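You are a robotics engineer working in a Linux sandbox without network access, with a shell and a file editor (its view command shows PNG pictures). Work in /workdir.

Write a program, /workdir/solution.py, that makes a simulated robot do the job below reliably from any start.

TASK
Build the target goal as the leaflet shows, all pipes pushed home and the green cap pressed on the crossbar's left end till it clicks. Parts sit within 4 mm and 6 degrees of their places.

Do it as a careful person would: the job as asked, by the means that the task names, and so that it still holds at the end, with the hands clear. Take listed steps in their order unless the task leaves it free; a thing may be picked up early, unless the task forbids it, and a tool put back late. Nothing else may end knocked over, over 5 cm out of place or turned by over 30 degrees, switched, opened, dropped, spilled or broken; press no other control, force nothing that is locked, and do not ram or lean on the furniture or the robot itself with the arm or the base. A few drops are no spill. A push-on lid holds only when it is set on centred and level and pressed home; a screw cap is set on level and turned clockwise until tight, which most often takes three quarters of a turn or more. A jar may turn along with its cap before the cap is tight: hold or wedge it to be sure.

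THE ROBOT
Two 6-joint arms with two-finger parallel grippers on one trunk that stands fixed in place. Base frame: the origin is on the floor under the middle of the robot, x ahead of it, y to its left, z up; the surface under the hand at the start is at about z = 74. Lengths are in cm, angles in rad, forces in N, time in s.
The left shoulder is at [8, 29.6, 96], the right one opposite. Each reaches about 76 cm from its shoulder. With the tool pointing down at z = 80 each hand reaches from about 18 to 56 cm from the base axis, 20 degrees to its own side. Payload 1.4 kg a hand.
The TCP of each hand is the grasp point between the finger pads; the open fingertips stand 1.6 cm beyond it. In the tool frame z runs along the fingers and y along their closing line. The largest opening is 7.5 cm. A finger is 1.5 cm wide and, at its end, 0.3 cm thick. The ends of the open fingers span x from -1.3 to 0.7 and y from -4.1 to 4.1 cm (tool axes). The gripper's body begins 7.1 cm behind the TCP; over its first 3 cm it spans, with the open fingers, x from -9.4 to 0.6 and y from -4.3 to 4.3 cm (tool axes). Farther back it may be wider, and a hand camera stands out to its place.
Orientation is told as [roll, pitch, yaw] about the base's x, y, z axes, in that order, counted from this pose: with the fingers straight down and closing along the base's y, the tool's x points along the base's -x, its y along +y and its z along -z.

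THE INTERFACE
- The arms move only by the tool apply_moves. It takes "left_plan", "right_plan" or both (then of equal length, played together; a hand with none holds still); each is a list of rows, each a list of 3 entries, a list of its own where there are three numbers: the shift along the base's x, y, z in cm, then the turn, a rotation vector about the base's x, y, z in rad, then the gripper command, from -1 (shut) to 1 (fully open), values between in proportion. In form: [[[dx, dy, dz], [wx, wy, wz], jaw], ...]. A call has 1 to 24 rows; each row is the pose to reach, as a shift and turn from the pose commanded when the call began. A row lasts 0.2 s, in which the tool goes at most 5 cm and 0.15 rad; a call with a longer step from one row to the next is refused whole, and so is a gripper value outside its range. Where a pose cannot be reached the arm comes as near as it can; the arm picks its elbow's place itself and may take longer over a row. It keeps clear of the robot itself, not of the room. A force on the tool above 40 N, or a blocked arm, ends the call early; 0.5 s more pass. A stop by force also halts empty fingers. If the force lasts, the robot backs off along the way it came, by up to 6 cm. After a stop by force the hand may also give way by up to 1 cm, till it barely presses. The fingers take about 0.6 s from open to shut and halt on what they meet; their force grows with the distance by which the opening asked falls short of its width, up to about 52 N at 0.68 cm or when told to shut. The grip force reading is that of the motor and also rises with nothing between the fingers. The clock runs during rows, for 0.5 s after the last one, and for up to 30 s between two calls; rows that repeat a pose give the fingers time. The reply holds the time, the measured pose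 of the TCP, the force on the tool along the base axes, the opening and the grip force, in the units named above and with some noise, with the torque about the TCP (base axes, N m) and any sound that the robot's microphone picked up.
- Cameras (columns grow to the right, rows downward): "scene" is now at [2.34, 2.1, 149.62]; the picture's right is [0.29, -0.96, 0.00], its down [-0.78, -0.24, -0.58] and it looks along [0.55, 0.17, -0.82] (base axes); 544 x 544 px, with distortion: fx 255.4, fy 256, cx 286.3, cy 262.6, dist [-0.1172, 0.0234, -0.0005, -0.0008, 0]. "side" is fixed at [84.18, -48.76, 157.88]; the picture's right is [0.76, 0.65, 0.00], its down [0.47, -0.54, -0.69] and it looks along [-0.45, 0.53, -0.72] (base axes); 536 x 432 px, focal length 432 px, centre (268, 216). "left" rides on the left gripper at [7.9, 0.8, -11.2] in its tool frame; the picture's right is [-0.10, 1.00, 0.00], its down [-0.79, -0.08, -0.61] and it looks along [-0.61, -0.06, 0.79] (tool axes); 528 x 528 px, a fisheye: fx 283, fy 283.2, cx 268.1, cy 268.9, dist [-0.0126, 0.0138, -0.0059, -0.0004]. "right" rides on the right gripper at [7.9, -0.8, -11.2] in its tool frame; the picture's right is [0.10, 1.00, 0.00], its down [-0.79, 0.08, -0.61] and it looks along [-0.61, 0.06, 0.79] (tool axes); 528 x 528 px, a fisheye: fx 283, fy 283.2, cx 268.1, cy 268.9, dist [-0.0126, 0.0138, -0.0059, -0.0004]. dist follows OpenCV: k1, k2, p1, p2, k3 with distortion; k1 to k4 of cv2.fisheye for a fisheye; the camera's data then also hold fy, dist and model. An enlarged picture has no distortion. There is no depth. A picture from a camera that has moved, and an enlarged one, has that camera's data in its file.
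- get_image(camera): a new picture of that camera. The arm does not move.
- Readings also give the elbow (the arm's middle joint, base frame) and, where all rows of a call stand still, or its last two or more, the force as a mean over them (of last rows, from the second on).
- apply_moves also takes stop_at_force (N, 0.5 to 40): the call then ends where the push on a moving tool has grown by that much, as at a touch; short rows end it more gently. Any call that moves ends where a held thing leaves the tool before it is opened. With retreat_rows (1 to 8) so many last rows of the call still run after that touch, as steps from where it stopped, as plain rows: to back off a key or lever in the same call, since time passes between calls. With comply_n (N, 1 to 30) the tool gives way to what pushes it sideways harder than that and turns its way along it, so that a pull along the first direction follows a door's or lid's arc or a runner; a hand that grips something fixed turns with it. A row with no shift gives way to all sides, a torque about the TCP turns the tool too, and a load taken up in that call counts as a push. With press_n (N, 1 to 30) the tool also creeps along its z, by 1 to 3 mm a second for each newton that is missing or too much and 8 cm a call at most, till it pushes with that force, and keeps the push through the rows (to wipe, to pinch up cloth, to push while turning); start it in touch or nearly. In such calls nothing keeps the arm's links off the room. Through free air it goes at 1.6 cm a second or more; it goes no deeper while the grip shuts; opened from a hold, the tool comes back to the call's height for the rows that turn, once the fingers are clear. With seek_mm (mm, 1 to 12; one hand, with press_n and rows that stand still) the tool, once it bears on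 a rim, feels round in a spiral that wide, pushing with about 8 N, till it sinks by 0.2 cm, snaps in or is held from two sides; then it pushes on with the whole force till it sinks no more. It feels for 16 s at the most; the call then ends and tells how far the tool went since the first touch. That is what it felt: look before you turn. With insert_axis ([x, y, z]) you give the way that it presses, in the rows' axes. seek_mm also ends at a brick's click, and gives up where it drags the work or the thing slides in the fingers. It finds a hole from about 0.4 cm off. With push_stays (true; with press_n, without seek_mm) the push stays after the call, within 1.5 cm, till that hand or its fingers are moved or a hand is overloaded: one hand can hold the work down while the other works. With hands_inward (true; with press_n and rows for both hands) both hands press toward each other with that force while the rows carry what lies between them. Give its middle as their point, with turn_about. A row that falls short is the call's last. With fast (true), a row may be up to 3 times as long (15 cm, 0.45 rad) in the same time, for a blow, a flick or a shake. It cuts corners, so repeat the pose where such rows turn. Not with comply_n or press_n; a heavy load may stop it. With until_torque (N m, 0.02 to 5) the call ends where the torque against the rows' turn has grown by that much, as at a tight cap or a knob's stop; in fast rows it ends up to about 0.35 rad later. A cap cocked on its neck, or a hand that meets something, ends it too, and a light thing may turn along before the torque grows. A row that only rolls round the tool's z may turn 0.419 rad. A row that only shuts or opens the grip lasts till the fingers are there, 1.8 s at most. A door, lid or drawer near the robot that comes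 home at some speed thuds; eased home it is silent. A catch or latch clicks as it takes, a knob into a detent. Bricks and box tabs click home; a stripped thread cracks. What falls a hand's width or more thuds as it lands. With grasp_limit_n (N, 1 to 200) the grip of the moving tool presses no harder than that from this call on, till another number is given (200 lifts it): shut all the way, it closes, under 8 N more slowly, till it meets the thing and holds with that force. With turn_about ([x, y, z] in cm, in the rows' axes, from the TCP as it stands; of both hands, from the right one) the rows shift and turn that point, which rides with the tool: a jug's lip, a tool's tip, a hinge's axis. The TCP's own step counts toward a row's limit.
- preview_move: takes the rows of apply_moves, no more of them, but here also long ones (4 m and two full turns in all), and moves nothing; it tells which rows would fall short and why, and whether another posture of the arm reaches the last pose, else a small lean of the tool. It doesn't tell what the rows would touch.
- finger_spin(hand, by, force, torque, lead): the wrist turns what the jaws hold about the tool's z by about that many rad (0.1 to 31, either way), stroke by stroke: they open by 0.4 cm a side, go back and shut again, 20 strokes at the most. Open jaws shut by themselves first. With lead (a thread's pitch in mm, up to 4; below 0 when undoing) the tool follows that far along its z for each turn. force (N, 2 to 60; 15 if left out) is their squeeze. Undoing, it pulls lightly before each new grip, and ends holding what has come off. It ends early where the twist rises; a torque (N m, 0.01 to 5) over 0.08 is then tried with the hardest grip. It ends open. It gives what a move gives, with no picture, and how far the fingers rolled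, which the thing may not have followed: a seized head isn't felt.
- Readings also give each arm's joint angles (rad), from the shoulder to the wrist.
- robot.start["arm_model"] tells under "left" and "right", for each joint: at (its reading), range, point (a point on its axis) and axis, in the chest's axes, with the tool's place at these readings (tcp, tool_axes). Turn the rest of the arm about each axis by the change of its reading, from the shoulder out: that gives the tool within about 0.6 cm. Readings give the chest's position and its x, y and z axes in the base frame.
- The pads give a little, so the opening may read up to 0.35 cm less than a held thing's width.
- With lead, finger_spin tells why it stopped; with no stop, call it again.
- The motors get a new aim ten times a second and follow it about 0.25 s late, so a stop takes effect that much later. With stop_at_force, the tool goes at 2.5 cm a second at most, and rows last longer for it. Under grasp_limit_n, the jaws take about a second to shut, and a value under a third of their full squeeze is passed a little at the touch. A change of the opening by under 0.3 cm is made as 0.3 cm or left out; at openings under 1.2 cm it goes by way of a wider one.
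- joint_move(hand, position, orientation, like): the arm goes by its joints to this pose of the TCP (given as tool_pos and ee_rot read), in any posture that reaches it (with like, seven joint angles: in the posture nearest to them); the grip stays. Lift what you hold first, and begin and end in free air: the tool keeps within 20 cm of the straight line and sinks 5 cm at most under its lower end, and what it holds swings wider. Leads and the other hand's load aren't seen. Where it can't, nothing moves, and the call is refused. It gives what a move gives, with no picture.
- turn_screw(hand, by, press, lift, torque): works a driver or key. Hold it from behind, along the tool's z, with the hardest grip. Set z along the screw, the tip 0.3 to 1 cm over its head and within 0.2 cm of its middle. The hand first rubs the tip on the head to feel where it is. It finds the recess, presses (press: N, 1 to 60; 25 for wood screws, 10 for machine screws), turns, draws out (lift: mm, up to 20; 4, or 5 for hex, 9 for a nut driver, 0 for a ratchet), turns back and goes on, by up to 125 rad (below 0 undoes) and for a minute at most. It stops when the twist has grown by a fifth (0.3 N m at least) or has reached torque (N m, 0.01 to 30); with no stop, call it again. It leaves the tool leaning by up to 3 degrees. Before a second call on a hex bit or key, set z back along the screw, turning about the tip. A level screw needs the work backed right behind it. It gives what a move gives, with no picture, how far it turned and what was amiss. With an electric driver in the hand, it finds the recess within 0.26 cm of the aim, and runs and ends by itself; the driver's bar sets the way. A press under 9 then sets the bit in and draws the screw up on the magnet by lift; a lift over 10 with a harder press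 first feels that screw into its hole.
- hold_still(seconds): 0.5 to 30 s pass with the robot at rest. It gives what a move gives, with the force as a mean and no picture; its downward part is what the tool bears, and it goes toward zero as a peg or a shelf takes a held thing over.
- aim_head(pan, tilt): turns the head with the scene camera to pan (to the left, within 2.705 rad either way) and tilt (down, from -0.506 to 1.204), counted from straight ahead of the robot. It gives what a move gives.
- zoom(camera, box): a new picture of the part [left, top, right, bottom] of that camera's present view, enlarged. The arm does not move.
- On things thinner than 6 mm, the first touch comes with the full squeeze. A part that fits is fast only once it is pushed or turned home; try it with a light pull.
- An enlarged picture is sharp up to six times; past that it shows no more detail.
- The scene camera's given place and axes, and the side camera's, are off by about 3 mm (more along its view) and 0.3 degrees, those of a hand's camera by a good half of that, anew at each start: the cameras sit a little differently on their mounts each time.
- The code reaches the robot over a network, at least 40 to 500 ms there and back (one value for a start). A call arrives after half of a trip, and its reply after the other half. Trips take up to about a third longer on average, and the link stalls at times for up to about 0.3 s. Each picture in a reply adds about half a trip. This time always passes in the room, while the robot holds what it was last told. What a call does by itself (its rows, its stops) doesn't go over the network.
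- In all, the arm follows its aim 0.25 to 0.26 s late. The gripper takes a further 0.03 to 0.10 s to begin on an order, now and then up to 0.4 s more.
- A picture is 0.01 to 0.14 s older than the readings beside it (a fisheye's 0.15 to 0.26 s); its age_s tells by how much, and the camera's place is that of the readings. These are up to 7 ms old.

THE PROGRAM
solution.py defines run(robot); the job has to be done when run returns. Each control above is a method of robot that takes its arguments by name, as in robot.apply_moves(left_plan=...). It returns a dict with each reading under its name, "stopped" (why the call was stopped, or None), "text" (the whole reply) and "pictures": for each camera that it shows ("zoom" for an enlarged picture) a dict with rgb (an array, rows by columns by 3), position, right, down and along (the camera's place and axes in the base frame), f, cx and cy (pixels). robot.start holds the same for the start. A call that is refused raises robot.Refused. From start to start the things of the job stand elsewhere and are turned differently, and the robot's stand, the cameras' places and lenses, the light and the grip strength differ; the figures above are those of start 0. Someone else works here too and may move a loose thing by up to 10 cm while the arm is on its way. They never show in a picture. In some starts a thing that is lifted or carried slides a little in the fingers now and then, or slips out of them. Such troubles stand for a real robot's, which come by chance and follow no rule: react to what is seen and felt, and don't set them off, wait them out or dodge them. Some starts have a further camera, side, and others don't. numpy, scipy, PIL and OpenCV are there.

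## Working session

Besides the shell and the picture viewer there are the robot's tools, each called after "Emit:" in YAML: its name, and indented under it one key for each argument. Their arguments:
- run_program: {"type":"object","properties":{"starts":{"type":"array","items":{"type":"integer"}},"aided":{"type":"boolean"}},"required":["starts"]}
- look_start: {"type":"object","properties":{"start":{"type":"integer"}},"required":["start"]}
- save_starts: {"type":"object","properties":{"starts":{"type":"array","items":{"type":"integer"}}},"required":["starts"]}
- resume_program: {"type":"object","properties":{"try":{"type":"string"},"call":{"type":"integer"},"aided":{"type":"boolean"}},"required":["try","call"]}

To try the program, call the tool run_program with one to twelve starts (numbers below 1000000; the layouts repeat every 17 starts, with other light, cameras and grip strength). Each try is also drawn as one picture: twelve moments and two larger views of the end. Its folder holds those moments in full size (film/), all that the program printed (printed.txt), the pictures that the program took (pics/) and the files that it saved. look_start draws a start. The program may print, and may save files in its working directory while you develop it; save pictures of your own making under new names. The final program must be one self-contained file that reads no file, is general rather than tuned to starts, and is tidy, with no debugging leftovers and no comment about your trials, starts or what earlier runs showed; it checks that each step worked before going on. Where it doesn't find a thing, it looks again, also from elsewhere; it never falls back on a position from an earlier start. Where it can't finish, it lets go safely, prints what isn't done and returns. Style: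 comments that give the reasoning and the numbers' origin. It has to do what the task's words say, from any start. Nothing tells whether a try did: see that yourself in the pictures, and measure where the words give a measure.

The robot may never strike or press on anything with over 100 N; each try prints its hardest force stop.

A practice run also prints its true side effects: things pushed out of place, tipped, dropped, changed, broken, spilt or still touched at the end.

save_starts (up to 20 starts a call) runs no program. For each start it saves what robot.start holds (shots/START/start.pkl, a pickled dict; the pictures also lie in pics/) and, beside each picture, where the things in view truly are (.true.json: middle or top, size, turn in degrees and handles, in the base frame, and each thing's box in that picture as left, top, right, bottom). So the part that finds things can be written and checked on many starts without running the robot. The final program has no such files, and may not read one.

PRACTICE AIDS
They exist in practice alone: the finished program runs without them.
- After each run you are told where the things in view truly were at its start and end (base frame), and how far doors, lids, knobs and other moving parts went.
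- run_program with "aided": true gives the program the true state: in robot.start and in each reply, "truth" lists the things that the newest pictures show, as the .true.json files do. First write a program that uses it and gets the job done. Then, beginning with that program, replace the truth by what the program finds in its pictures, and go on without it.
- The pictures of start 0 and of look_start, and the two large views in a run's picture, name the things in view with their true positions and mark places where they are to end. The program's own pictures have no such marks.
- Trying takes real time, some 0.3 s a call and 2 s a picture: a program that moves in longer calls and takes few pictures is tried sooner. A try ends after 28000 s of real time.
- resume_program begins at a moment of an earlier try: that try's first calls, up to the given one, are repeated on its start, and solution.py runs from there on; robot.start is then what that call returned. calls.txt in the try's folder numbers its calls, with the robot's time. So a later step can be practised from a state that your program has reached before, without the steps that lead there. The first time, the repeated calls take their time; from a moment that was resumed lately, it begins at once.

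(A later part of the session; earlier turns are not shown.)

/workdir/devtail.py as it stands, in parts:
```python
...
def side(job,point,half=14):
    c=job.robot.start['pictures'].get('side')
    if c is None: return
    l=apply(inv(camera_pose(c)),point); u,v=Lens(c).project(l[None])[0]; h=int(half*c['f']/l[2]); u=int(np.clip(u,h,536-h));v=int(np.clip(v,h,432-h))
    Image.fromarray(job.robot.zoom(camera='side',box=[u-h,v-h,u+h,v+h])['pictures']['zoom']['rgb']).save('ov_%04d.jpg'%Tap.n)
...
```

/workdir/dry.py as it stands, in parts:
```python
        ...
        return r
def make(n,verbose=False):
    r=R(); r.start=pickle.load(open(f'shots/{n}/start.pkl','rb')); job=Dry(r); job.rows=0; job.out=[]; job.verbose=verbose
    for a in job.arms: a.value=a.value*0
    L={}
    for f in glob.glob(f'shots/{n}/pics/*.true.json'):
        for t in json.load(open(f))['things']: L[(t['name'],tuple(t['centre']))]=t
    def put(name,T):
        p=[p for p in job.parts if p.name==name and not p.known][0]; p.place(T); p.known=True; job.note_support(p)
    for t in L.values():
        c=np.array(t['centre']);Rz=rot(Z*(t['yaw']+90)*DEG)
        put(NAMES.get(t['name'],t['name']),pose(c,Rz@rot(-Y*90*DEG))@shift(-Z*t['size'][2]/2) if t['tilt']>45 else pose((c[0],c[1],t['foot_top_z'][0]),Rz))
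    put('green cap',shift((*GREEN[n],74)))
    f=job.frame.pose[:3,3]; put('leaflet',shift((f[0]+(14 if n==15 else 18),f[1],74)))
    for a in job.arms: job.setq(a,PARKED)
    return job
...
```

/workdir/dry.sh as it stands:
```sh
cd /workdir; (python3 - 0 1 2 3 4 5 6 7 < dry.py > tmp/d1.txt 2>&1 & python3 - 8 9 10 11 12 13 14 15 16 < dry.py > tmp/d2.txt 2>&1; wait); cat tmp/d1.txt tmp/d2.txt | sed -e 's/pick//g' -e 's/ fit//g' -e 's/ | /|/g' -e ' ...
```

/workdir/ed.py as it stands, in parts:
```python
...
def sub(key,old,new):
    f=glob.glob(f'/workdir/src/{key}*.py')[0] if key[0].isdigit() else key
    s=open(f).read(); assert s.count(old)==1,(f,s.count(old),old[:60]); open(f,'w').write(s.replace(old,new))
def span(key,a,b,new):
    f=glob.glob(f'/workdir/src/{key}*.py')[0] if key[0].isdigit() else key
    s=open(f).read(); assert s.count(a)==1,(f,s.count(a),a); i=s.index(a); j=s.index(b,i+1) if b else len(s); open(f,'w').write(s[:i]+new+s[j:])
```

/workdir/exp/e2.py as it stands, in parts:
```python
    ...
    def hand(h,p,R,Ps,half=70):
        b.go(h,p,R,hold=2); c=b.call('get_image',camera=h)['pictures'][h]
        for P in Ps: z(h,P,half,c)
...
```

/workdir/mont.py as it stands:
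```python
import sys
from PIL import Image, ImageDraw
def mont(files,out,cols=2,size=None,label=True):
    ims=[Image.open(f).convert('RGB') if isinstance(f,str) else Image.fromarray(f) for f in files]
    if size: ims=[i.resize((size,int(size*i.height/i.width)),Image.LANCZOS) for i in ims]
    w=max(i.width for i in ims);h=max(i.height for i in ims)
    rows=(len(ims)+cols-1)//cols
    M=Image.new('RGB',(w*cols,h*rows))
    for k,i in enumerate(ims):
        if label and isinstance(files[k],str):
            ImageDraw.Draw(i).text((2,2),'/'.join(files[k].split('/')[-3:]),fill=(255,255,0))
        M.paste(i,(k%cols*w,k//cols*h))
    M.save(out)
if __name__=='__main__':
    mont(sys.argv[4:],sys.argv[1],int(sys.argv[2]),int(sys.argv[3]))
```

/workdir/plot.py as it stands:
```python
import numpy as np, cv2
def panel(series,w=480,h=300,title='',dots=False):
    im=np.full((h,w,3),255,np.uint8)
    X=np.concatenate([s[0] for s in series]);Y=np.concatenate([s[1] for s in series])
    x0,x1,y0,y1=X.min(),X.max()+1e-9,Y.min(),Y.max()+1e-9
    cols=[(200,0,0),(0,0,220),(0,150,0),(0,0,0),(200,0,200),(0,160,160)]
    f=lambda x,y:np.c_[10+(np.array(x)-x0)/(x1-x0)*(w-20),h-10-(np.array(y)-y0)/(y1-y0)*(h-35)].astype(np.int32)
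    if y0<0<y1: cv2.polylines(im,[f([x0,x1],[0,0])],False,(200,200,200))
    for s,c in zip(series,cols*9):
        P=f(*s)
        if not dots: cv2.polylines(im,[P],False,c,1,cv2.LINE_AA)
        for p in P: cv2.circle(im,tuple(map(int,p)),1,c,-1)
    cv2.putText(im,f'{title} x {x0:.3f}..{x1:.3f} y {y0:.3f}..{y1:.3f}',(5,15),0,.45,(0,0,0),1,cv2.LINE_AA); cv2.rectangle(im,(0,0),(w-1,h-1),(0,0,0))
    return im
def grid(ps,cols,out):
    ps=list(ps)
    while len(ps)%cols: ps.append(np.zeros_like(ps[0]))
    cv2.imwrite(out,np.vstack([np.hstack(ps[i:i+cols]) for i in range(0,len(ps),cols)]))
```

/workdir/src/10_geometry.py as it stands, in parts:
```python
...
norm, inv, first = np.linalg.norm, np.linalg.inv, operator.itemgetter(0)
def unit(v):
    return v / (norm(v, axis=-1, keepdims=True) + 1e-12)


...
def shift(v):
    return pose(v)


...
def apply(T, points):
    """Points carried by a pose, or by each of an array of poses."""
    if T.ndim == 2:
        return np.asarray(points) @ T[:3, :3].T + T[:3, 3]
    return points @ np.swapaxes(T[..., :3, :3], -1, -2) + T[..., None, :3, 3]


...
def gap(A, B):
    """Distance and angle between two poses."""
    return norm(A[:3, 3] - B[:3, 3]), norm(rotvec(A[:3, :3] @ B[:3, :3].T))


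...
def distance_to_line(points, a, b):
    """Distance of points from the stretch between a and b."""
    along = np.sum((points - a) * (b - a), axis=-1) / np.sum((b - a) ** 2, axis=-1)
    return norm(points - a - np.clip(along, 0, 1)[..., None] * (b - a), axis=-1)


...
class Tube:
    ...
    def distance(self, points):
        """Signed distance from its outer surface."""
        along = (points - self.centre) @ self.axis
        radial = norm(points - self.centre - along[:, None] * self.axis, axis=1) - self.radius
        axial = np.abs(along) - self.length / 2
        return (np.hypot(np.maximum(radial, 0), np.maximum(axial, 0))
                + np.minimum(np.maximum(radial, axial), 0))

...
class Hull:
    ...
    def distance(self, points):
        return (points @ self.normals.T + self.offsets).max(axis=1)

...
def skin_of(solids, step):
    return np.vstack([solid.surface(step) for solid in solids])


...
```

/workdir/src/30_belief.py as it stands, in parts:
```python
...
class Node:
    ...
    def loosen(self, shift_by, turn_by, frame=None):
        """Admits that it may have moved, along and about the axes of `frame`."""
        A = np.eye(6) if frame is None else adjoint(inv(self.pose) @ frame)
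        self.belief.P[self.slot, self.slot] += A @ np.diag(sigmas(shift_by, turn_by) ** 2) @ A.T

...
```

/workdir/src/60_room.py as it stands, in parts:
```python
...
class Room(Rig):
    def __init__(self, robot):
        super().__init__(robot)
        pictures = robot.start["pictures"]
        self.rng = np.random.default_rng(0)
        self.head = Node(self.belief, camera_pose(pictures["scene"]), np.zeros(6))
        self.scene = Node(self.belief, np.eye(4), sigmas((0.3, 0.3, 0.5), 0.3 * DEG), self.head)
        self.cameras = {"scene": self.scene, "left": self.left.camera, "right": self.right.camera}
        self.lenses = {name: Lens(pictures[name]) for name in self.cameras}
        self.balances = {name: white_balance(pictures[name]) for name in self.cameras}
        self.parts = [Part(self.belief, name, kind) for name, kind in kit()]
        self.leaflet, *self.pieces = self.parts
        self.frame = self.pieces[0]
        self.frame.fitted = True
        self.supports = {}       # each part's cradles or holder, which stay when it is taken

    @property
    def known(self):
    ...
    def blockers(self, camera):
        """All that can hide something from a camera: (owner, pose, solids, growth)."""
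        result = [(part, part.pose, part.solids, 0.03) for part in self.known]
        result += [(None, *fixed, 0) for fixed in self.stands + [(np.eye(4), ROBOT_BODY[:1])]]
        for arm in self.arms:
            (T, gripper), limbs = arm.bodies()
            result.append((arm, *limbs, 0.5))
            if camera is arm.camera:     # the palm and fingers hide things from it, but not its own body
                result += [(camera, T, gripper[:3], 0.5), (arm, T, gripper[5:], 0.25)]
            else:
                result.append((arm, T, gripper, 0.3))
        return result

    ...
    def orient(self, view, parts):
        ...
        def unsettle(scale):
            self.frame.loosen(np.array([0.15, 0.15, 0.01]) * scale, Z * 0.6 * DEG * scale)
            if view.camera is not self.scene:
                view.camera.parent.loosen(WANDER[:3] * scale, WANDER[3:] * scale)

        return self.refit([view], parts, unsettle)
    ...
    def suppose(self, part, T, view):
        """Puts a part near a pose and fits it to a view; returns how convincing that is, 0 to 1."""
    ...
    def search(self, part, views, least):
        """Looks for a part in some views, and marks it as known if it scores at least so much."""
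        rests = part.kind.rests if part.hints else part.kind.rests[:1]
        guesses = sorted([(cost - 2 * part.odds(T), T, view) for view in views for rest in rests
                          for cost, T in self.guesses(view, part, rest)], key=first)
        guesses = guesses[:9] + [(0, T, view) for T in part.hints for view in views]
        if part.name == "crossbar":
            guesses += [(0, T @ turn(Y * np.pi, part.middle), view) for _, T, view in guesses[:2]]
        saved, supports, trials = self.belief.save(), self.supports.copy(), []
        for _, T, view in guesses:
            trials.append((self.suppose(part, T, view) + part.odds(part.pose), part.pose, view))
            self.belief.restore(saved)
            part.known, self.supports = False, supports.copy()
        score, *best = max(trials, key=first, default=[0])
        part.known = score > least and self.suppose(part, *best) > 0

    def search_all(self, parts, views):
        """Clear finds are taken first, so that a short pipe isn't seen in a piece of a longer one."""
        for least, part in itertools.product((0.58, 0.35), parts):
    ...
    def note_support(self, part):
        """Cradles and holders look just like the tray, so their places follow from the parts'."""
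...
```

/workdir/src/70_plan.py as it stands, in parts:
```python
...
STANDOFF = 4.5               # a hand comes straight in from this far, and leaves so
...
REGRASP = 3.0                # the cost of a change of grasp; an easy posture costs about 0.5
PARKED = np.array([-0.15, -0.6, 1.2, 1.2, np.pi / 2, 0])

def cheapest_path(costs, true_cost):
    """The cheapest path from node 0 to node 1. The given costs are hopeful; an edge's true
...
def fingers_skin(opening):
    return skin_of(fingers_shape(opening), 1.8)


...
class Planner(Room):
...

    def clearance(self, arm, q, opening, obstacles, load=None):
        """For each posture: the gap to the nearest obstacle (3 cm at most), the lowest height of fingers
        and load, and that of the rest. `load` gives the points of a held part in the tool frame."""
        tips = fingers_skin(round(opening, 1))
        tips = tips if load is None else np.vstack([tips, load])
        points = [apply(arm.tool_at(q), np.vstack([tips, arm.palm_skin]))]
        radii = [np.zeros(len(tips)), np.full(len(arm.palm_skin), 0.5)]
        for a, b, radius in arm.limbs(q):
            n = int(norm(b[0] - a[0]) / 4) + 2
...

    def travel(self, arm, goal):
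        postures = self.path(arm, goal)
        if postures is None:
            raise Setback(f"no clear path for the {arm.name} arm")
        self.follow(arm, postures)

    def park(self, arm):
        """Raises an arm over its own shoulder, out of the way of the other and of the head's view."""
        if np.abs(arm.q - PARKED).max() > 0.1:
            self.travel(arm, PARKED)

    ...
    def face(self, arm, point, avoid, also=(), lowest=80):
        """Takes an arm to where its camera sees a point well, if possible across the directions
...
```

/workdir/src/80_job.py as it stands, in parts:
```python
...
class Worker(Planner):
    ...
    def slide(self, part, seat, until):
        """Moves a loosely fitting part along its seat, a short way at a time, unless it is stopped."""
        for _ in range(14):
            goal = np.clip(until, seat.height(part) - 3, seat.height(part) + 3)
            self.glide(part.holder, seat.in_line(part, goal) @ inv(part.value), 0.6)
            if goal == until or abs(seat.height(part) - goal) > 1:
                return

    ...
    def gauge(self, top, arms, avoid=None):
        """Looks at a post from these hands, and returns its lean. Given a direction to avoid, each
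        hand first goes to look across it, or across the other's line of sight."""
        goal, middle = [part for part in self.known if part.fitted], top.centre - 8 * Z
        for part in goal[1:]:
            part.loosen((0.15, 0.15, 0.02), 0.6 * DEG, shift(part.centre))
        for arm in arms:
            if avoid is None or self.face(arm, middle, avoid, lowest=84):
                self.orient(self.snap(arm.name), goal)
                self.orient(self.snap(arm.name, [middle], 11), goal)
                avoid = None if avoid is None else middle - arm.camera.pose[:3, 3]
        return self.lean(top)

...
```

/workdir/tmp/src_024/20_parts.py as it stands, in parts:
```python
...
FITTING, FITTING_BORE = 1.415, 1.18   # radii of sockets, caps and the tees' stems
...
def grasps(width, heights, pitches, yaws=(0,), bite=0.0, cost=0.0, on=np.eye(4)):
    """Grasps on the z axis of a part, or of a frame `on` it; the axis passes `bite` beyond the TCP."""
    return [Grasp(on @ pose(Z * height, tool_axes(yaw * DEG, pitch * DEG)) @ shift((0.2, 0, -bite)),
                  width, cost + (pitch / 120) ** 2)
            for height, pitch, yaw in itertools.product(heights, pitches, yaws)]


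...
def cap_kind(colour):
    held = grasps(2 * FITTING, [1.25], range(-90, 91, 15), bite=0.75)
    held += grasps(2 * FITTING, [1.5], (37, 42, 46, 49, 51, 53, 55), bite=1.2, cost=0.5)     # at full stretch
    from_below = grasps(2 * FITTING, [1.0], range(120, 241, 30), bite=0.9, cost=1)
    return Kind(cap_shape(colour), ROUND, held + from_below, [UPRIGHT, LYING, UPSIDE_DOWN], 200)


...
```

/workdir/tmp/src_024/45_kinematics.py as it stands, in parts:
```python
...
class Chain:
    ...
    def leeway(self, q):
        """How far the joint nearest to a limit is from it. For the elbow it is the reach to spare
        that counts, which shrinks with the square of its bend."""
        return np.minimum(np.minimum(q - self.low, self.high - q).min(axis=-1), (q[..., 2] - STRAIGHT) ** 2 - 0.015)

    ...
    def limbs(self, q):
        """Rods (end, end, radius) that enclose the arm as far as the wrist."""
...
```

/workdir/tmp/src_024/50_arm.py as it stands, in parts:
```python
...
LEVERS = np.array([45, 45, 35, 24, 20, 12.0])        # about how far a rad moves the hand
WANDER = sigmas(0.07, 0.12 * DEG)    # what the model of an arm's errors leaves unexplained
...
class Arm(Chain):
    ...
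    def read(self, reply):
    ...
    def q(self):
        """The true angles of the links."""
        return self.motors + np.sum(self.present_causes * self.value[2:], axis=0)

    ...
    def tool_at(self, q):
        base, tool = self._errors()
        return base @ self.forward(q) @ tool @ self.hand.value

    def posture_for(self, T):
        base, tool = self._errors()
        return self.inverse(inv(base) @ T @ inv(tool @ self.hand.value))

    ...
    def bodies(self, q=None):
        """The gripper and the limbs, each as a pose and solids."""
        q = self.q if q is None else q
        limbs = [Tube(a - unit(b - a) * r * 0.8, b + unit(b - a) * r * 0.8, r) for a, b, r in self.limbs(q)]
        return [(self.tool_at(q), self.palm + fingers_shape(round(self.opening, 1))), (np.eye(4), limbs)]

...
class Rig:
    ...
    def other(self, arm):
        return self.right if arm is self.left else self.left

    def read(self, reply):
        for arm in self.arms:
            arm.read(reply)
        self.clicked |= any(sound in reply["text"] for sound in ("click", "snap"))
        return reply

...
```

```bash
cd /workdir && grep -c "would meet" runs/*/log.txt | grep -v ":0"; d=runs/025_start61; grep -n -B22 -A30 -m1 "would meet" $d/log.txt | cut -c1-230
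```

```text
runs/020_start58/log.txt:1
runs/020_start63/log.txt:2
runs/022_start38/log.txt:1
runs/025_start61/log.txt:5
1426-3950 #980   view r283 n2 frame:75/52 net:89/82 yellow:65/47 pad:82/49 crossb:93/50 longpi:80/50 tee:89/35 greenc:5/5 blackc:75/20
1427-3957 #981   view r283 n2 frame:75/52 net:90/66 yellow:66/48 pad:81/49 crossb:93/50 longpi:90/50 tee:87/35 greenc:5/5 blackc:75/20
1428-3957 #981 GAUGE tee [-0.25  0.14  0.  ]
1429-3988 #987   view l283 n2 frame:66/48 net:60/16 yellow:50/45 blueta:55/14 orange:53/17 pad:88/72 pad:67/44 longpi:30/30 tee:94/51 greenc:84/50 blackc:47/25 blackc:71/54
1430-3997 #988   view l283 n2 frame:65/42 net:61/19 yellow:51/45 blueta:52/15 orange:57/17 pad:87/72 pad:67/44 longpi:30/30 tee:93/51 greenc:81/50 blackc:47/25 blackc:77/59
1431-4006 #989   view r283 n2 frame:71/41 net:91/84 yellow:64/45 pad:79/49 crossb:93/50 tee:89/35 greenc:5/5 blackc:75/19
1432-4013 #990   view r283 n2 frame:71/41 net:89/81 yellow:66/45 pad:80/50 crossb:92/50 tee:88/35 greenc:5/5 blackc:75/19
1433-4013 #990 GAUGE tee [-0.13  0.1   0.  ]
1434-4032 #993   view l283 n2 frame:66/45 net:61/21 yellow:54/45 blueta:55/18 orange:59/17 pad:89/83 pad:71/44 longpi:35/28 tee:94/51 greenc:82/50 blackc:41/25 blackc:71/53
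1435-4042 #994   view l283 n2 frame:65/44 net:61/19 yellow:50/39 blueta:56/16 orange:56/16 pad:90/83 pad:71/44 longpi:30/31 tee:90/51 greenc:82/50 blackc:41/25 blackc:71/53
1436-4051 #995   view r283 n2 frame:73/36 net:90/65 yellow:62/40 pad:73/45 crossb:93/50 tee:93/47 greenc:5/5 blackc:72/14
1437-4057 #996   view r283 n2 frame:73/36 net:90/65 yellow:62/40 pad:75/45 crossb:93/50 tee:88/37 greenc:5/5 blackc:72/14
1438-4058 #996 GAUGE tee [-0.01  0.04  0.  ]
1439-4066 #997   grip right (4.66,) 4.66 0.0
1440-4067 #998   move right 3 [41.22  4.42 99.04] err [0.1  0.04 0.11] dq [-30 -61 -56 126 -12 -29] e [ 0  0 -2 -3  3  0] F [-2. -0. -1.]
1441-4070 #999   move left 11 [50.4  15.26 88.64] err [-0.06  0.03 -0.21] dq [ -53 -289  545 -411   53  263] e [  0  11 -11  14  -1  -4] F [ 2. -1.  0.]
1442-4071 #1000   view l283 n2 frame:57/38 net:70/48 yellow:57/34 blueta:55/35 pad:85/68 pad:56/44 tee:76/51 greenc:98/51 blackc:68/30 blackc:71/55
1443-4073 #1001   view l283 n2 frame:58/38 net:72/52 yellow:54/35 blueta:64/37 pad:85/68 pad:66/47 tee:80/19 tee:77/51 greenc:97/51 blackc:77/50 blackc:60/25
1444-4080 #1003   move right 29 [32.64 12.99 91.2 ] err [-0.16  0.05 -0.14] dq [  581   -39   799 -1213  1187    59] e [ 3  3 -2  5  2  8] F [ 0. -1.  0.]
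1445-4082 #1004   view r283 n2 frame:80/46 net:70/8 yellow:87/50 pad:92/72 crossb:95/50 tee:65/37 greenc:59/33 blackc:61/8
1446-4083 #1005   view r283 n2 frame:79/46 net:69/8 yellow:87/50 pad:92/72 crossb:95/50 tee:61/31 greenc:55/26 blackc:61/8
1447-4083 #1005 GAUGE tee [-0.02 -0.08  0.  ]
1448:4091 #1007   REPLY ['right hand out of reach, approached as far as the arm can: row 12 (row 12: the arm would meet the other arm; short by 3.6 cm and 0.087 rad)'] None
1449-4091 #1007 SETBACK the arm fell short
1450-4093 #1009   REPLY ['right hand out of reach, approached as far as the arm can: row 2 (row 2: the arm would meet the other arm; short by 1.4 cm and 0.035 rad)'] None
1451-4093 #1009 SETBACK the arm fell short
1452-4094 #1011   REPLY ['right hand out of reach, approached as far as the arm can: row 1 (row 1: the arm would meet the other arm; short by 0.5 cm and 0.017 rad)'] None
1453-4094 #1011 SETBACK the arm fell short
1454-4096 #1013   REPLY ['right hand out of reach, approached as far as the arm can: row 1 (row 1: the arm would meet the other arm; short by 0.4 cm and 0.017 rad)'] None
1455-4096 #1013 SETBACK the arm fell short
1456-4098 #1015   REPLY ['right hand out of reach, approached as far as the arm can: row 1 (row 1: the arm would meet the other arm; short by 0.5 cm and 0.017 rad)'] None
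1457-4098 #1015 SETBACK the arm fell short
1458-4107 #1018   move right 35 [ 35.07 -28.09  92.39] err [ 0.08 -0.07 -0.06] dq [-1669  -387  1205   235 -1920 -1167] e [-1  3 -2 -1  2 -3] F [ 0. -1. -0.]
1459-4109 #1019   view r283 n2 frame:63/54 net:85/80 blueta:69/18 orange:61/31 pad:92/50 pad:89/68 crossb:67/32 tee:60/6 tee:33/17 blackc:73/58 blackc:50/40
1460-4112 #1020   view r422 n2 frame:81/70 net:86/80 blueta:70/18 orange:75/47 pad:89/50 pad:85/53 crossb:82/52 longpi:28/22 tee:79/40 tee:58/13 blackc:61/19 blackc:70/62
1461-4121 #1023   move left 42 [ 33.34 -11.95  97.4 ] err [-0.09  0.11  0.05] dq [ 1132  -258   913 -1887  1790  1269] e [  0  -3   8 -15  -3 -13] F [-1.  1.  0.]
1462-4123 #1024   view l283 n2 frame:59/38 net:91/49 yellow:74/55 blueta:79/62 orange:87/70 pad:95/50 pad:73/54 crossb:86/35 tee:74/50 blackc:64/40
1463-4125 #1025   view l283 n2 frame:59/40 net:91/59 yellow:74/55 blueta:79/62 orange:86/69 pad:95/50 pad:76/54 crossb:86/35 tee:74/60 blackc:70/50
1464-4125 #1025 GAUGE tee [ 0.09  0.29 -0.  ]
1465-4133 #1027   move left 38 [ 22.39  32.26 131.39] err [ 0.03 -0.12  0.02] dq [-1375 -1099 -1021  2331 -1106 -1228] e [-21  -3   5  -6 -33 -10] F [0. 1. 0.]
1466-4137 #1028   move right 19 [ 38.16 -20.42  98.76] err [-0.07 -0.14 -0.16] dq [ 540  -10 -443  101  558  556] e [-2  4  1  4  3  1] F [-1. -0.  1.]
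1467-4139 #1029   view r630 n2 frame:88/58 net:84/70 yellow:60/33 blueta:72/53 orange:74/55 pad:66/39 pad:95/49 crossb:59/5 tee:57/27
1468-4139 #1029   view r630 n2 tee:84/50
1469-4141 #1030   move right 5 [ 38.63 -18.01  95.07] err [ 0.03 -0.01  0.08] dq [  69   24  125 -186    4   39] e [-1  3 -7  7  0  0] F [ 0. -0.  0.]
1470-4143 #1031   view r486 n2 frame:91/43 net:85/70 yellow:41/12 blueta:73/55 orange:68/51 pad:84/50 pad:96/50 crossb:75/19 tee:77/35
1471-4143 #1031   view r486 n1 tee:94/81
1472-4150 #1032   grip right (0, 200) 2.87 53.8
1473-4195 #1034   move left 45 [ 29.52 -15.32  97.43] err [ 0.06  0.22 -0.29] dq [ 1417  1010  1052 -2143   848  1503] e [-4 -4  7 10 -4  7] F [0. 1. 1.]
1474-4197 #1035   view l283 n2 frame:67/52 net:95/50 yellow:73/48 blueta:72/55 orange:76/45 pad:100/50 pad:79/58 crossb:61/43 tee:77/49
1475-4200 #1036   view l233 n2 frame:77/61 net:95/51 yellow:57/49 blueta:70/49 orange:83/55 pad:80/53 crossb:65/41 tee:68/43
1476-4200 #1036 GAUGE tee [ 0.05  0.25 -0.  ]
1477-4229 #1045   view l283 n2 frame:65/55 net:95/50 yellow:75/51 blueta:74/58 orange:77/45 pad:95/50 pad:76/49 crossb:58/34 tee:77/50
1478-4232 #1046   view l234 n2 frame:79/66 net:100/51 blueta:70/49 orange:82/48 pad:77/67 crossb:65/41 tee:71/50
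```

```bash
cd /workdir && cat dev.py | head -40; cat > tmp/meet.py <<'E'
from dev import *
import re
for d in ['runs/020_start58','runs/020_start63','runs/022_start38','runs/025_start61']:
    calls,moves=pickle.load(open(d+'/calls.pkl','rb'))
    start=pickle.load(open(d+'/start.pkl','rb'))
    class R: pass
    r=R(); r.start=start; job=Planner(r)
    for a in job.arms: a.value=a.value*0
    for n,name,k,rep,dt in calls:
        if 'would meet' in rep['text']:
            for a in job.arms: a.read(rep)
            print(d,n,[l for l in rep['text'].split('\n') if 'would meet' in l][0][-90:])
            L,Rr=job.arms
            names=['slide','motor','plug','stalk','cam','f1','f2','upper','crook','fore','k-m','m-w']
            def solids(a): return [(T,s) for T,ss in a.bodies() for s in ss]
            res=[]
            for i,(T,s) in enumerate(solids(L)):
                P=apply(T,skin_of([s],0.7))
                for j,(U,u) in enumerate(solids(Rr)):
                    res.append((round(float(u.distance(apply(inv(U),P)).min()),1),names[i],names[j]))
            print('   ',sorted(res)[:5], L.motors,Rr.motors)
E
python3 - < tmp/meet.py
```

```text
import os
os.environ.setdefault('OPENBLAS_NUM_THREADS','1')
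import glob,json,pickle,sys,time
from PIL import Image
for _f in sorted(glob.glob('/workdir/src/*.py')): exec(compile(open(_f).read(),_f,'exec'))
from mont import mont
from plot import panel,grid
np.set_printoptions(precision=3,suppress=True,linewidth=200)
def loadpic(f):
    f=f.replace('.png','').replace('.json','')
    d=json.load(open(f+'.json')); d['rgb']=np.array(Image.open(f+'.png').convert('RGB')); return d
def overlay(view,sets,k=2,extra=()):
    im=cv2.resize(np.clip(view.rgb,0,255).astype(np.uint8),None,fx=k,fy=k,interpolation=cv2.INTER_CUBIC)
    for e in sets:
        if not len(e): continue
        off,w=e.match(2.5)
        for p,o,ww in zip(e.uv,off,w):
            cv2.circle(im,tuple(np.round(((p+.5)*k-.5)*8).astype(int).tolist()),8,(0,255,0) if ww>0 and abs(o)<1.2 else (255,0,255),-1,cv2.LINE_AA,3)
    for T,solids in extra:
        eye=apply(inv(T),view.camera.pose[:3,3])
        for s in solids:
            for pts,*_ in s.edges(eye,.15):
                for p in view.pixels(apply(T,pts)):
                    if np.abs(p).max()<2000: cv2.circle(im,tuple(np.round((p+.5)*k-.5).astype(int).tolist()),0,(0,255,255),-1)
    return im

def loadcp(f):
    u=pickle.Unpickler(open(f,'rb')); u.persistent_load=lambda n: None if n=='TAP' else globals()[n]; job=u.load()[0]; [p.__dict__.setdefault('was_lost',False) for p in job.parts]; return job
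def gname(g):
    R=g.tool[:3,:3]; return 'at%s z%s x%s w%.1f'%(g.tool[:3,3].round(1),R[:,2].round(1),R[:,0].round(1),g.width)
from replay import picmap
def rundir(r): return glob.glob('runs/'+r+'*')[0]
runs/020_start58 969 he arm can: row 6 (row 6: the arm would meet the other arm; short by 1.2 cm and 0.052 rad)
    [(1.0, 'upper', 'm-w'), (1.3, 'upper', 'k-m'), (1.5, 'f2', 'f2'), (2.2, 'crook', 'm-w'), (2.7, 'slide', 'f2')] [ 0.246  0.766  1.621  0.922  0.548 -0.129] [ 1.189  0.67   1.281  1.028  2.08  -1.171]
runs/020_start63 192 arm can: row 16 (row 16: the arm would meet the robot's body; short by 0.5 cm and 0.0 rad)
    [(31.9, 'upper', 'slide'), (32.1, 'upper', 'plug'), (34.1, 'upper', 'f1'), (41.6, 'upper', 'cam'), (41.9, 'upper', 'stalk')] [-0.145 -0.557  1.136  1.335  1.621 -0.002] [ 0.541 -0.148  2.63   0.377  2.342  1.175]
runs/020_start63 196 arm can: row 2 (row 2: the arm would meet the robot's body; short by 0.5 cm and 0.017 rad)
    [(31.7, 'upper', 'slide'), (31.9, 'upper', 'plug'), (33.9, 'upper', 'f1'), (41.5, 'upper', 'cam'), (41.8, 'upper', 'k-m')] [-0.145 -0.557  1.136  1.335  1.621 -0.002] [ 0.545 -0.148  2.632  0.374  2.34   1.171]
runs/022_start38 910 he arm can: row 3 (row 3: the arm would meet the other arm; short by 1.4 cm and 0.017 rad)
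    [(4.1, 'f2', 'crook'), (4.4, 'f2', 'upper'), (5.4, 'f2', 'fore'), (5.5, 'slide', 'crook'), (5.5, 'slide', 'upper')] [1.227 0.62  0.84  0.515 1.988 0.407] [-0.265  0.602  1.415  1.045  0.841 -0.531]
runs/025_start61 1007  arm can: row 12 (row 12: the arm would meet the other arm; short by 3.6 cm and 0.087 rad)
    [(2.3, 'upper', 'slide'), (2.5, 'crook', 'f1'), (2.5, 'crook', 'slide'), (2.6, 'upper', 'f1'), (4.1, 'upper', 'plug')] [ 0.089  0.747  1.299  0.796  0.88  -0.017] [ 1.311  0.522  0.878  0.834  2.461 -0.532]
runs/025_start61 1009 he arm can: row 2 (row 2: the arm would meet the other arm; short by 1.4 cm and 0.035 rad)
    [(2.2, 'crook', 'slide'), (2.3, 'upper', 'slide'), (2.5, 'crook', 'f1'), (2.6, 'upper', 'f1'), (4.0, 'upper', 'plug')] [ 0.089  0.747  1.299  0.796  0.88  -0.017] [ 1.307  0.522  0.881  0.836  2.461 -0.532]
runs/025_start61 1011 he arm can: row 1 (row 1: the arm would meet the other arm; short by 0.5 cm and 0.017 rad)
    [(2.2, 'crook', 'slide'), (2.3, 'upper', 'slide'), (2.5, 'crook', 'f1'), (2.6, 'upper', 'f1'), (4.0, 'upper', 'plug')] [ 0.089  0.747  1.299  0.796  0.88  -0.017] [ 1.306  0.522  0.881  0.836  2.461 -0.534]
runs/025_start61 1013 he arm can: row 1 (row 1: the arm would meet the other arm; short by 0.4 cm and 0.017 rad)
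    [(2.2, 'crook', 'slide'), (2.3, 'upper', 'slide'), (2.5, 'crook', 'f1'), (2.6, 'upper', 'f1'), (4.0, 'upper', 'plug')] [ 0.089  0.747  1.299  0.796  0.88  -0.017] [ 1.306  0.522  0.881  0.836  2.461 -0.534]
runs/025_start61 1015 he arm can: row 1 (row 1: the arm would meet the other arm; short by 0.5 cm and 0.017 rad)
    [(2.2, 'crook', 'slide'), (2.3, 'upper', 'slide'), (2.5, 'crook', 'f1'), (2.6, 'upper', 'f1'), (4.0, 'upper', 'plug')] [ 0.089  0.747  1.299  0.796  0.88  -0.017] [ 1.306  0.522  0.881  0.836  2.461 -0.534]
```

```bash
cd /workdir && cp -r src tmp/src_025 && cat ed.py && bash dry.sh > tmp/dry_before.txt; cat tmp/dry_before.txt
```

```text
import glob
def sub(key,old,new):
    f=glob.glob(f'/workdir/src/{key}*.py')[0] if key[0].isdigit() else key
    s=open(f).read(); assert s.count(old)==1,(f,s.count(old),old[:60]); open(f,'w').write(s.replace(old,new))
def span(key,a,b,new):
    f=glob.glob(f'/workdir/src/{key}*.py')[0] if key[0].isdigit() else key
    s=open(f).read(); assert s.count(a)==1,(f,s.count(a),a); i=s.index(a); j=s.index(b,i+1) if b else len(s); open(f,'w').write(s[:i]+new+s[j:])
0 0s:L 33/70 44/51|sL> 23N|nR>|bL|bR 23N|yL|oL|bR 32/57|lL 32/66 33/65|lL 27N|pL|pL|tL|tL|cL> [s35 a34] [s37 a19]|gR> NO74/65 GAP[3.0, 3.0, 3.0] lee0.80/0.22
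1 0s:L 33/64|sL>|nR|bR 23N|bR|yR|oR|bR 24/58|lL 27N|lL 27N|pL|pL|tR|tR|cR [s40 a21] [s74 a27]|gR put L NO66/48 GAP[3.0, 3.0, 3.0] lee0.27/0.27
2 0s:L 25/59|sL|nR|bR|bR|yR 33/78|oR 33/84|bR 33/58|lL>|lL 24N|pL|pL|tR|tR|cL> [s45 a35] [s45 a20]|gR> NO64/69 GAP[3.0, 3.0, 3.0] lee0.92/0.18
3 0s:R|sL>|nR|bR|bR|yR 33/73|oR|bR 25/52|lL|lR 33/59|pL|pR|tR|tR|cR [s39 a26] [s37 a11]|gR put L NO69/60 GAP[3.0, 3.0, 3.0] lee0.11/0.17
4 0s:L|sR 33/64 33/63|nR|bR|bR|yR|oR|bR 25/52|lR 25N|lL 21N|pL|pL|tR|tR|cR [s42 a25] [s74 a34]|gR put L NO66/57 GAP[3.0, 3.0, 3.0] lee0.29/0.14
5 0s:L|sL 27N|nR|bR|bR|yR 33/78|oR 33/85|bR 33/84|lL>|lL>|pL|pL|tR|tR put R|cR [s87 a33] [s74 a16]|gR> NO61/60 GAP[3.0, 3.0, 3.0] lee0.56/0.22
6 0s:L|sL>|nR>|bR 26N|bR|yR 33/83|oR|bR 24/53|lL 27N|lL 25N|pL|pL|tR put L|tR|cR [s40 a27] [s76 a34]|gR put L NO67/61 GAP[3.0, 3.0, 3.0] lee0.25/0.17
7 0s:L> 18N|sL> 33/54 27N|nR|bR put L 22N|bR 26N|yR|oR|bR 25/54 24/54|lL 33/57|lR 32/67 43/55|pL|pL put R|tR put L 26N|tR|cR [s36 a0] [s34 a29]|gR> NO74/57 27N GAP[3.0, 3.0, -0.0] lee0.89/0.24
8 0s:L|sL>|nR|bR 26N|bR|yR|oR 32/79|bR 25/51|lL 33/68|lR 33/56|pL|pL|tR|tR|cR [s39 a38] [s41 a24]|gR> NO67/75 GAP[3.0, 3.0, 3.0] lee0.73/0.16
9 0s:L> 22N|sL>|nR|bR put L 26N|bR|yR 33/85|oR|bR 24/54|lL|lR 33/52 44/55|pL|pL|tR put L|tR|cR [s37 a1] [s35 a30]|gR put L NO72/57 GAP[3.0, 3.0, 3.0] lee0.29/0.29
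10 0s:L|sL>|nR|bR 26N|bR|yR|oR 33/78|bR 25/51|lL 33/65|lR 33/55|pL|pL|tR|tR|cL> [s43 a8] [s39 a23]|gR put L NO67/53 GAP[3.0, 3.0, 3.0] lee0.20/0.16
11 0s:L|sL>|nR>|bR 26N|bR|yR 33/82|oR|bR 25/52|lL 21N|lL 22N|pL|pL|tR|tR|cR [s40 a39] [s42 a25]|gR put L NO66/61 GAP[3.0, 3.0, 3.0] lee0.16/0.16
12 0s:L|sL>|nR>|bL 33/73|bR|yL|oL|bR 24/57|lL|lL|pL|pL|tL|tR|cL> [s38 a0] [s33 a15]|gR> NO77/80 GAP[3.0, 3.0, 3.0] lee0.40/0.43
13 0s:L|sL>|nR|bR|bR|yR 32/85|oR|bR 32/55|lL>|lL 24N|pL|pL|tR|tR|cR [s75 a59] 25/57 [s42 a16]|gR put L NO66/61 GAP[3.0, 3.0, 3.0] lee0.16/0.16
14 0s:L 33/64|sL>|nR|bL|bR|yR 32/80|oR 33/67|bR 33/57|lL 44/65|lL|pL|pL|tL 26N|tR|cL> [s44 a5] [s40 a20]|gR> NO70/84 GAP[3.0, 3.0, 3.0] lee0.55/0.34
15 0s:L 33/56|sR 33/54|nR|bR 26N|bR|yR 33/84|oR|bR 25/57|lL 27N|lL 24N|pL|pL|tL|tR put R|cL> [s43 a17] [s40 a17]|gR put L NO67/62 GAP[3.0, 3.0, 3.0] lee0.16/0.17
16 0s:L> 22N|sL>|nR|bR put L 26N|bR put R|yR 32/85|oR|bR 25/54|lL|lR 33/52 33/52|pL|pL|tR put L|tR|cL> [s35 a15] [s34 a30]|gR put L NO71/57 GAP[3.0, 3.0, 3.0] lee0.29/0.29
```

```bash
cd /workdir && cat > tmp/e1.py <<'E'
from ed import *
span('70','    def clearance(self','    def travel(self','''    def gaps(self, arm, q, opening, obstacles, load=None):
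        """For each posture: the lowest height of fingers and load, that of the rest of the arm, and
        the gaps to the wall, from load to arm, and to each obstacle. `load` gives the points of a
        held part in the tool frame."""
        tips = fingers_skin(round(opening, 1))
        tips = tips if load is None else np.vstack([tips, load])
        points = [apply(arm.tool_at(q), np.vstack([tips, arm.palm_skin]))]
        radii = [np.zeros(len(tips)), np.full(len(arm.palm_skin), 0.5)]
        for a, b, radius in arm.limbs(q):
            n = int(norm(b[0] - a[0]) / 4) + 2
            points.append(np.linspace(a, b, n, axis=1)[:, 1:])
            radii.append(np.full(n - 1, radius + 0.7))
        points, radii, n = np.concatenate(points, axis=1), np.concatenate(radii), len(tips)
        heights, to_wall = points[..., 2] - radii, self.wall - points[..., 1] - radii
        gaps = np.full((len(q), 4 + len(obstacles)), AMPLE)
        gaps[:, :3] = np.c_[heights[:, :n].min(axis=1), heights[:, n:].min(axis=1), to_wall.min(axis=1)]
        if load is not None:     # a long part can reach back to the arm that carries it
            gaps[:, 3] = np.min([distance_to_line(points[:, :n], a[:, None], b[:, None]) - radius - 1
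                                 for a, b, radius in arm.limbs(q)], axis=(0, 2))
        low, high = (points - radii[:, None]).min(axis=(0, 1)), (points + radii[:, None]).max(axis=(0, 1))
        squares = np.sum(points ** 2, axis=2)
        for column, (T, solids) in zip(gaps.T[4:], obstacles):
            for solid in solids:
                centre, reach = apply(T, solid.centre), solid.reach + AMPLE
                if norm(centre - np.clip(centre, low, high)) < reach:
                    i, k = np.nonzero(squares - 2 * points @ centre + centre @ centre < (reach + radii) ** 2)
                    if len(i):
                        np.minimum.at(column, i, solid.distance(apply(inv(T), points[i, k])) - radii[k])
        return gaps

    def clearance(self, *details):
        """As gaps(), in short: the least of the gaps, then the two heights."""
        gaps = self.gaps(*details)
        return np.c_[gaps[:, 2:].min(axis=1), gaps[:, :2]]

    def path(self, arm, goal, effort=len(EFFORTS)):
        """Postures, a row apart, that take an arm to a posture and are clear of everything."""
        obstacles = self.obstacles(arms=[self.other(arm)])
        load = apply(arm.part.value, arm.part.skin) if arm.part else None
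        opening = arm.opening if arm.part else max(arm.opening, arm.jaw)
        ends = np.array([arm.q, goal])
        # Near its ends a path may be as tight as they are, but it may touch only what they touch.
        at_ends = self.gaps(arm, ends, opening, obstacles, load)
        things = at_ends[:, 2:-2]
        things[:] = np.minimum(things, np.maximum(things.min(axis=1, keepdims=True), 0.75))
        # The likely ways out from either end: backward, up, toward the shoulder or to its side.
        exits = arm.posture_for(np.array([
            shift(by) @ T for T in arm.tool_at(ends) for home in [unit((arm.base - T[:3, 3]) * (1, 1, 0))]
            for by in (-STANDOFF * T[:3, 2], 4 * Z, 14 * Z, 24 * Z, 14 * home + 2 * Z, 15 * arm.side * Y + 2 * Z)]))
        for count, heights, room in EFFORTS[:effort]:
            wanted = np.r_[heights, [room] * things.shape[1], [room + SHYNESS] * 2]

            def clear(q):
                away = norm((q[:, None] - ends) * LEVERS, axis=2)
                needed = (at_ends - 0.25 + min(room, 1) / 10 * away[..., None]).min(axis=1)
                return np.all(self.gaps(arm, q, opening, obstacles, load) >= np.minimum(needed, wanted), axis=1)

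            def true_length(i, j):
                line = np.linspace(nodes[i], nodes[j], int(lengths[i, j] / 1.5) + 2)
                return lengths[i, j] if clear(line[1::4]).all() and clear(line).all() else np.inf

            shares = np.clip(self.rng.uniform(-0.25, 1.25, (count, 1)), 0, 1)
            # Leaning the shoulder back or stretching the elbow lifts the hand.
            stray = self.rng.normal((0, -0.15, -0.1, 0.1, 0, 0), (0.25, 0.25, 0.3, 0.35, 0.3, 0.4), (count, 6))
            nodes = ends[0] + shares * (ends[1] - ends[0]) + stray * self.rng.uniform(0.1, 1.3, (count, 1))
            nodes = np.vstack([ends, exits, nodes])
            nodes = nodes[(arm.leeway(nodes) > 0.04) & clear(nodes) | (np.arange(len(nodes)) < 2)]
            lengths = norm((nodes[:, None] - nodes) * LEVERS, axis=2) + 1
            if path := cheapest_path(lengths, true_length):
                marks = np.r_[0, np.cumsum(lengths[path[:-1], path[1:]])]
                shares = np.linspace(0, 1, int(marks[-1] / 3.2) + 4)[1:]
                eased = marks[-1] * (shares - 0.7 * np.sin(2 * np.pi * shares) / (2 * np.pi))
                eased = np.sort(np.r_[eased, marks[1:-1]])
                return np.array([np.interp(eased, marks, q) for q in nodes[path].T]).T
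        return None

''')
sub('70','''PARKED = np.array''','''AMPLE = 4.0                  # wider gaps are not worked out
SHYNESS = 1.2                # the robot keeps its arms farther apart than their shapes need
# More and more random postures are tried as waypoints, with less and less asked of a path:
# their number, the least heights of the fingers and of the arm, and the least gap.
EFFORTS = ((0, (81, 81), 2.5), (50, (81, 80), 2.2), (120, (79, 78), 1.0), (200, (78, 77), 0.2))
PARKED = np.array''')
sub('60','''which stay when it is taken
''','''which stay when it is taken
        self.wall = 50.0         # on the left, at least a hand's width beyond where parts are laid out
''')
sub('60','''        part.known = score > least and self.suppose(part, *best) > 0
''','''        part.known = score > least and self.suppose(part, *best) > 0
        if part.known and not part.was_lost:
            self.wall = max(self.wall, part.centre[1] + 11)
''')
sub('60','''            if view.camera is not self.scene:
                view.camera.parent.loosen(WANDER[:3] * scale, WANDER[3:] * scale)
''','''            for arm in self.arms:
                if view.camera is arm.camera or arm.part and arm.part.fitted:
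                    arm.hand.loosen(WANDER[:3] * scale, WANDER[3:] * scale)
''')
sub('dry.py','p.known=True; job.note_support(p)','p.known=True; job.note_support(p); job.wall=max(job.wall,p.centre[1]+11)')
sub('20','''    held += grasps(2 * FITTING, [1.5], (37, 42, 46, 49, 51, 53, 55), bite=1.2, cost=0.5)     # at full stretch
''','''    # At full stretch a shallower hold gains reach, but leaves less for the cap to slide.
    for height, bite, cost in ((1.25, 0.75, 0), (1.4, 0.95, 1.5), (1.5, 1.2, 5)):
        held += grasps(2 * FITTING, [height], (38, 42, 47, 50, 53), bite=bite, cost=cost)
''')
sub('80','''        for arm in arms:
            if avoid is None or self.face(arm, middle, avoid, lowest=84):
''','''        for arm in arms:
            if not top.holder:
                self.park(self.other(arm))
            if avoid is None or self.face(arm, middle, avoid, lowest=84):
''')
E
python3 - < tmp/e1.py; sed -i "s/def make(n,verbose=False)/def make(n,verbose=bool(os.environ.get('V')))/" dry.py; time V=1 ONLY="(3,4,15)" bash dry.sh
```

```text
0 3b:Lat[-0.6  0.   1.7] z[ 0.6  0.  -0.8] x[-0.8  0.  -0.6] w2.8|bRat[-0.7  0.   1.6] z[ 0.7  0.  -0.7] x[-0.7  0.  -0.7] w2.8 24N|gRat[-0.5  0.   1.8] z[ 0.5  0.  -0.9] x[-0.9  0.  -0.5] w2.8>at[0.8 0.  1.5] z[-1.  0. -0.] x[-0.  0.  1.] w2.8 NO74/65 GAP[4.0, 4.0, 3.5] lee0.80/0.22
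1 3b:Rat[-0.7  0.   1.7] z[ 0.7  0.  -0.7] x[-0.7  0.  -0.7] w2.8 24N|bRat[0. 0. 2.] z[-0.3  0.  -1. ] x[-1.   0.   0.3] w2.8|gRat[-0.5  0.   1.8] z[ 0.5  0.  -0.9] x[-0.9  0.  -0.5] w2.8 put Lat[-0.6  0.   1.7] z[ 0.6  0.  -0.8] x[-0.8  0.  -0.6] w2.8 NO66/46 GAP[4.0, 4.0, 4.0] lee0.31/0.27
2 3b:Rat[-0.6  0.   1.7] z[ 0.6  0.  -0.8] x[-0.8  0.  -0.6] w2.8|bRat[-0.5  0.   1.8] z[ 0.5  0.  -0.9] x[-0.9  0.  -0.5] w2.8|gRat[-0.6  0.   1.7] z[ 0.6  0.  -0.8] x[-0.8  0.  -0.6] w2.8>at[0.8 0.  1.5] z[-1.  0. -0.] x[-0.  0.  1.] w2.8 NO64/69 GAP[4.0, 4.0, 4.0] lee0.92/0.18
3 3b:Rat[-0.6  0.   1.7] z[ 0.6  0.  -0.8] x[-0.8  0.  -0.6] w2.8 27N|bRat[-0.4  0.   1.9] z[ 0.3  0.  -1. ] x[-1.   0.  -0.3] w2.8|gRat[-0.5  0.   1.8] z[ 0.5  0.  -0.9] x[-0.9  0.  -0.5] w2.8>at[0.8 0.  1.5] z[-1.  0. -0.] x[-0.  0.  1.] w2.8 NO69/67 GAP[4.0, 4.0, 4.0] lee0.80/0.17
4 3b:Rat[-0.5  0.   1.8] z[ 0.5  0.  -0.9] x[-0.9  0.  -0.5] w2.8|bRat[-0.4  0.   1.9] z[ 0.3  0.  -1. ] x[-1.   0.  -0.3] w2.8|gRat[0. 0. 2.] z[-0.3  0.  -1. ] x[-1.   0.   0.3] w2.8 put Lat[-0.5  0.   1.8] z[ 0.5  0.  -0.9] x[-0.9  0.  -0.5] w2.8 NO65/64 GAP[4.0, 4.0, 4.0] lee0.31/0.14
5 3b:Rat[-0.5  0.   1.8] z[ 0.5  0.  -0.9] x[-0.9  0.  -0.5] w2.8|bRat[-0.4  0.   1.9] z[ 0.3  0.  -1. ] x[-1.   0.  -0.3] w2.8|gRat[-0.7  0.   1.7] z[ 0.7  0.  -0.7] x[-0.7  0.  -0.7] w2.8>at[-0.3  0.   0.1] z[0.5 0.  0.9] x[ 0.9  0.  -0.5] w2.8>at[-0.7  0.   1.6] z[ 0.7  0.  -0.7] x[-0.7  0.  -0.7] w2.8>at[0.8 0.  1.5] z[-1.  0. -0.] x[-0.  0.  1.] w2.8 NO61/60 GAP[4.0, 4.0, 4.0] lee0.56/0.22
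6 3b:Rat[-0.6  0.   1.7] z[ 0.6  0.  -0.8] x[-0.8  0.  -0.6] w2.8 26N|bRat[0.2 0.  2. ] z[-0.5  0.  -0.9] x[-0.9  0.   0.5] w2.8|gRat[-0.5  0.   1.8] z[ 0.5  0.  -0.9] x[-0.9  0.  -0.5] w2.8>at[0.8 0.  1.5] z[-1.  0. -0.] x[-0.  0.  1.] w2.8 NO67/61 27N GAP[4.0, 4.0, 4.0] lee0.83/0.16
7 3b:Rat[-0.5  0.   1.8] z[ 0.5  0.  -0.9] x[-0.9  0.  -0.5] w2.8>at[0.8 0.  1.5] z[-1.  0. -0.] x[-0.  0.  1.] w2.8>at[-0.7  0.   1.5] z[ 0.9  0.  -0.5] x[-0.5  0.  -0.9] w2.8 18N|bRat[-0.4  0.   1.9] z[ 0.3  0.  -1. ] x[-1.   0.  -0.3] w2.8 put Rat[-0.6  0.   1.7] z[ 0.6  0.  -0.8] x[-0.8  0.  -0.6] w2.8 26N|gRat[-1.1  0.   2.1] z[ 0.8  0.  -0.6] x[-0.6  0.  -0.8] w2.8>at[0.8 0.  1.5] z[-1.  0. -0.] x[-0.  0.  1.] w2.8 NO74/57 27N GAP[4.0, 4.0, 0.3] lee0.89/0.22
8 3b:Rat[-0.6  0.   1.7] z[ 0.6  0.  -0.8] x[-0.8  0.  -0.6] w2.8 26N|bRat[-0.5  0.   1.8] z[ 0.5  0.  -0.9] x[-0.9  0.  -0.5] w2.8|gRat[-0.8  0.   2. ] z[ 0.7  0.  -0.7] x[-0.7  0.  -0.7] w2.8>at[0.7 0.  1.6] z[-1.   0.  -0.3] x[-0.3  0.   1. ] w2.8 NO66/75 GAP[4.0, 4.0, 4.0] lee0.73/0.15
9 3b:Rat[-0.4  0.   1.9] z[ 0.3  0.  -1. ] x[-1.   0.  -0.3] w2.8 put Lat[-0.6  0.   1.7] z[ 0.6  0.  -0.8] x[-0.8  0.  -0.6] w2.8 27N|bRat[-0.6  0.   1.7] z[ 0.6  0.  -0.8] x[-0.8  0.  -0.6] w2.8|gRat[-0.5  0.   1.8] z[ 0.5  0.  -0.9] x[-0.9  0.  -0.5] w2.8>at[0.8 0.  1.5] z[-1.  0. -0.] x[-0.  0.  1.] w2.8 NO72/58 27N GAP[4.0, 4.0, 0.8] lee1.04/0.27
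10 3b:Rat[-0.6  0.   1.7] z[ 0.6  0.  -0.8] x[-0.8  0.  -0.6] w2.8 26N|bRat[-0.5  0.   1.8] z[ 0.5  0.  -0.9] x[-0.9  0.  -0.5] w2.8|gRat[-0.5  0.   1.8] z[ 0.5  0.  -0.9] x[-0.9  0.  -0.5] w2.8>at[0.8 0.  1.5] z[-1.  0. -0.] x[-0.  0.  1.] w2.8 NO67/62 27N GAP[4.0, 4.0, 4.0] lee1.02/0.15
11 3b:Rat[-0.6  0.   1.7] z[ 0.6  0.  -0.8] x[-0.8  0.  -0.6] w2.8 26N|bRat[-0.4  0.   1.9] z[ 0.3  0.  -1. ] x[-1.   0.  -0.3] w2.8|gRat[0. 0. 2.] z[-0.3  0.  -1. ] x[-1.   0.   0.3] w2.8 put Lat[-0.5  0.   1.8] z[ 0.5  0.  -0.9] x[-0.9  0.  -0.5] w2.8 NO66/61 GAP[4.0, 4.0, 4.0] lee0.16/0.15
12 3b:Lat[-0.6  0.   1.7] z[ 0.6  0.  -0.8] x[-0.8  0.  -0.6] w2.8|bRat[-0.6  0.   1.7] z[ 0.6  0.  -0.8] x[-0.8  0.  -0.6] w2.8|gRat[-0.6  0.   1.7] z[ 0.6  0.  -0.8] x[-0.8  0.  -0.6] w2.8>at[0.8 0.  1.5] z[-1.  0. -0.] x[-0.  0.  1.] w2.8 NO77/80 GAP[4.0, 4.0, 4.0] lee0.40/0.43
13 3b:Rat[-0.5  0.   1.8] z[ 0.5  0.  -0.9] x[-0.9  0.  -0.5] w2.8|bRat[-0.5  0.   1.8] z[ 0.5  0.  -0.9] x[-0.9  0.  -0.5] w2.8|gRat[-0.2  0.   2. ] z[ 0.  0. -1.] x[-1.  0.  0.] w2.8>at[0.8 0.  1.5] z[-1.  0. -0.] x[-0.  0.  1.] w2.8 NO65/69 GAP[4.0, 4.0, 4.0] lee0.87/0.16
14 3b:Lat[-0.6  0.   1.7] z[ 0.6  0.  -0.8] x[-0.8  0.  -0.6] w2.8|bRat[0. 0. 2.] z[-0.3  0.  -1. ] x[-1.   0.   0.3] w2.8|gRat[-0.7  0.   2. ] z[ 0.6  0.  -0.8] x[-0.8  0.  -0.6] w2.8>at[0.7 0.  1.6] z[-1.   0.  -0.3] x[-0.3  0.   1. ] w2.8 NO70/84 GAP[4.0, 4.0, 4.0] lee0.55/0.34
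15 3b:Rat[-0.6  0.   1.7] z[ 0.6  0.  -0.8] x[-0.8  0.  -0.6] w2.8 27N|bRat[-0.4  0.   1.9] z[ 0.3  0.  -1. ] x[-1.   0.  -0.3] w2.8|gRat[0. 0. 2.] z[-0.3  0.  -1. ] x[-1.   0.   0.3] w2.8 put Lat[-0.5  0.   1.8] z[ 0.5  0.  -0.9] x[-0.9  0.  -0.5] w2.8 NO67/62 GAP[4.0, 4.0, 4.0] lee0.16/0.16
16 3b:Rat[-0.4  0.   1.9] z[ 0.3  0.  -1. ] x[-1.   0.  -0.3] w2.8 put Lat[-0.6  0.   1.7] z[ 0.6  0.  -0.8] x[-0.8  0.  -0.6] w2.8 27N|bRat[-0.2  0.   2. ] z[ 0.  0. -1.] x[-1.  0.  0.] w2.8 put Rat[-0.6  0.   1.7] z[ 0.6  0.  -0.8] x[-0.8  0.  -0.6] w2.8|gRat[-0.5  0.   1.8] z[ 0.5  0.  -0.9] x[-0.9  0.  -0.5] w2.8>at[0.8 0.  1.5] z[-1.  0. -0.] x[-0.  0.  1.] w2.8 NO71/58 27N GAP[4.0, 4.0, 1.0] lee1.05/0.27
real	1m43.487s
user	3m18.824s
sys	0m0.294s
```

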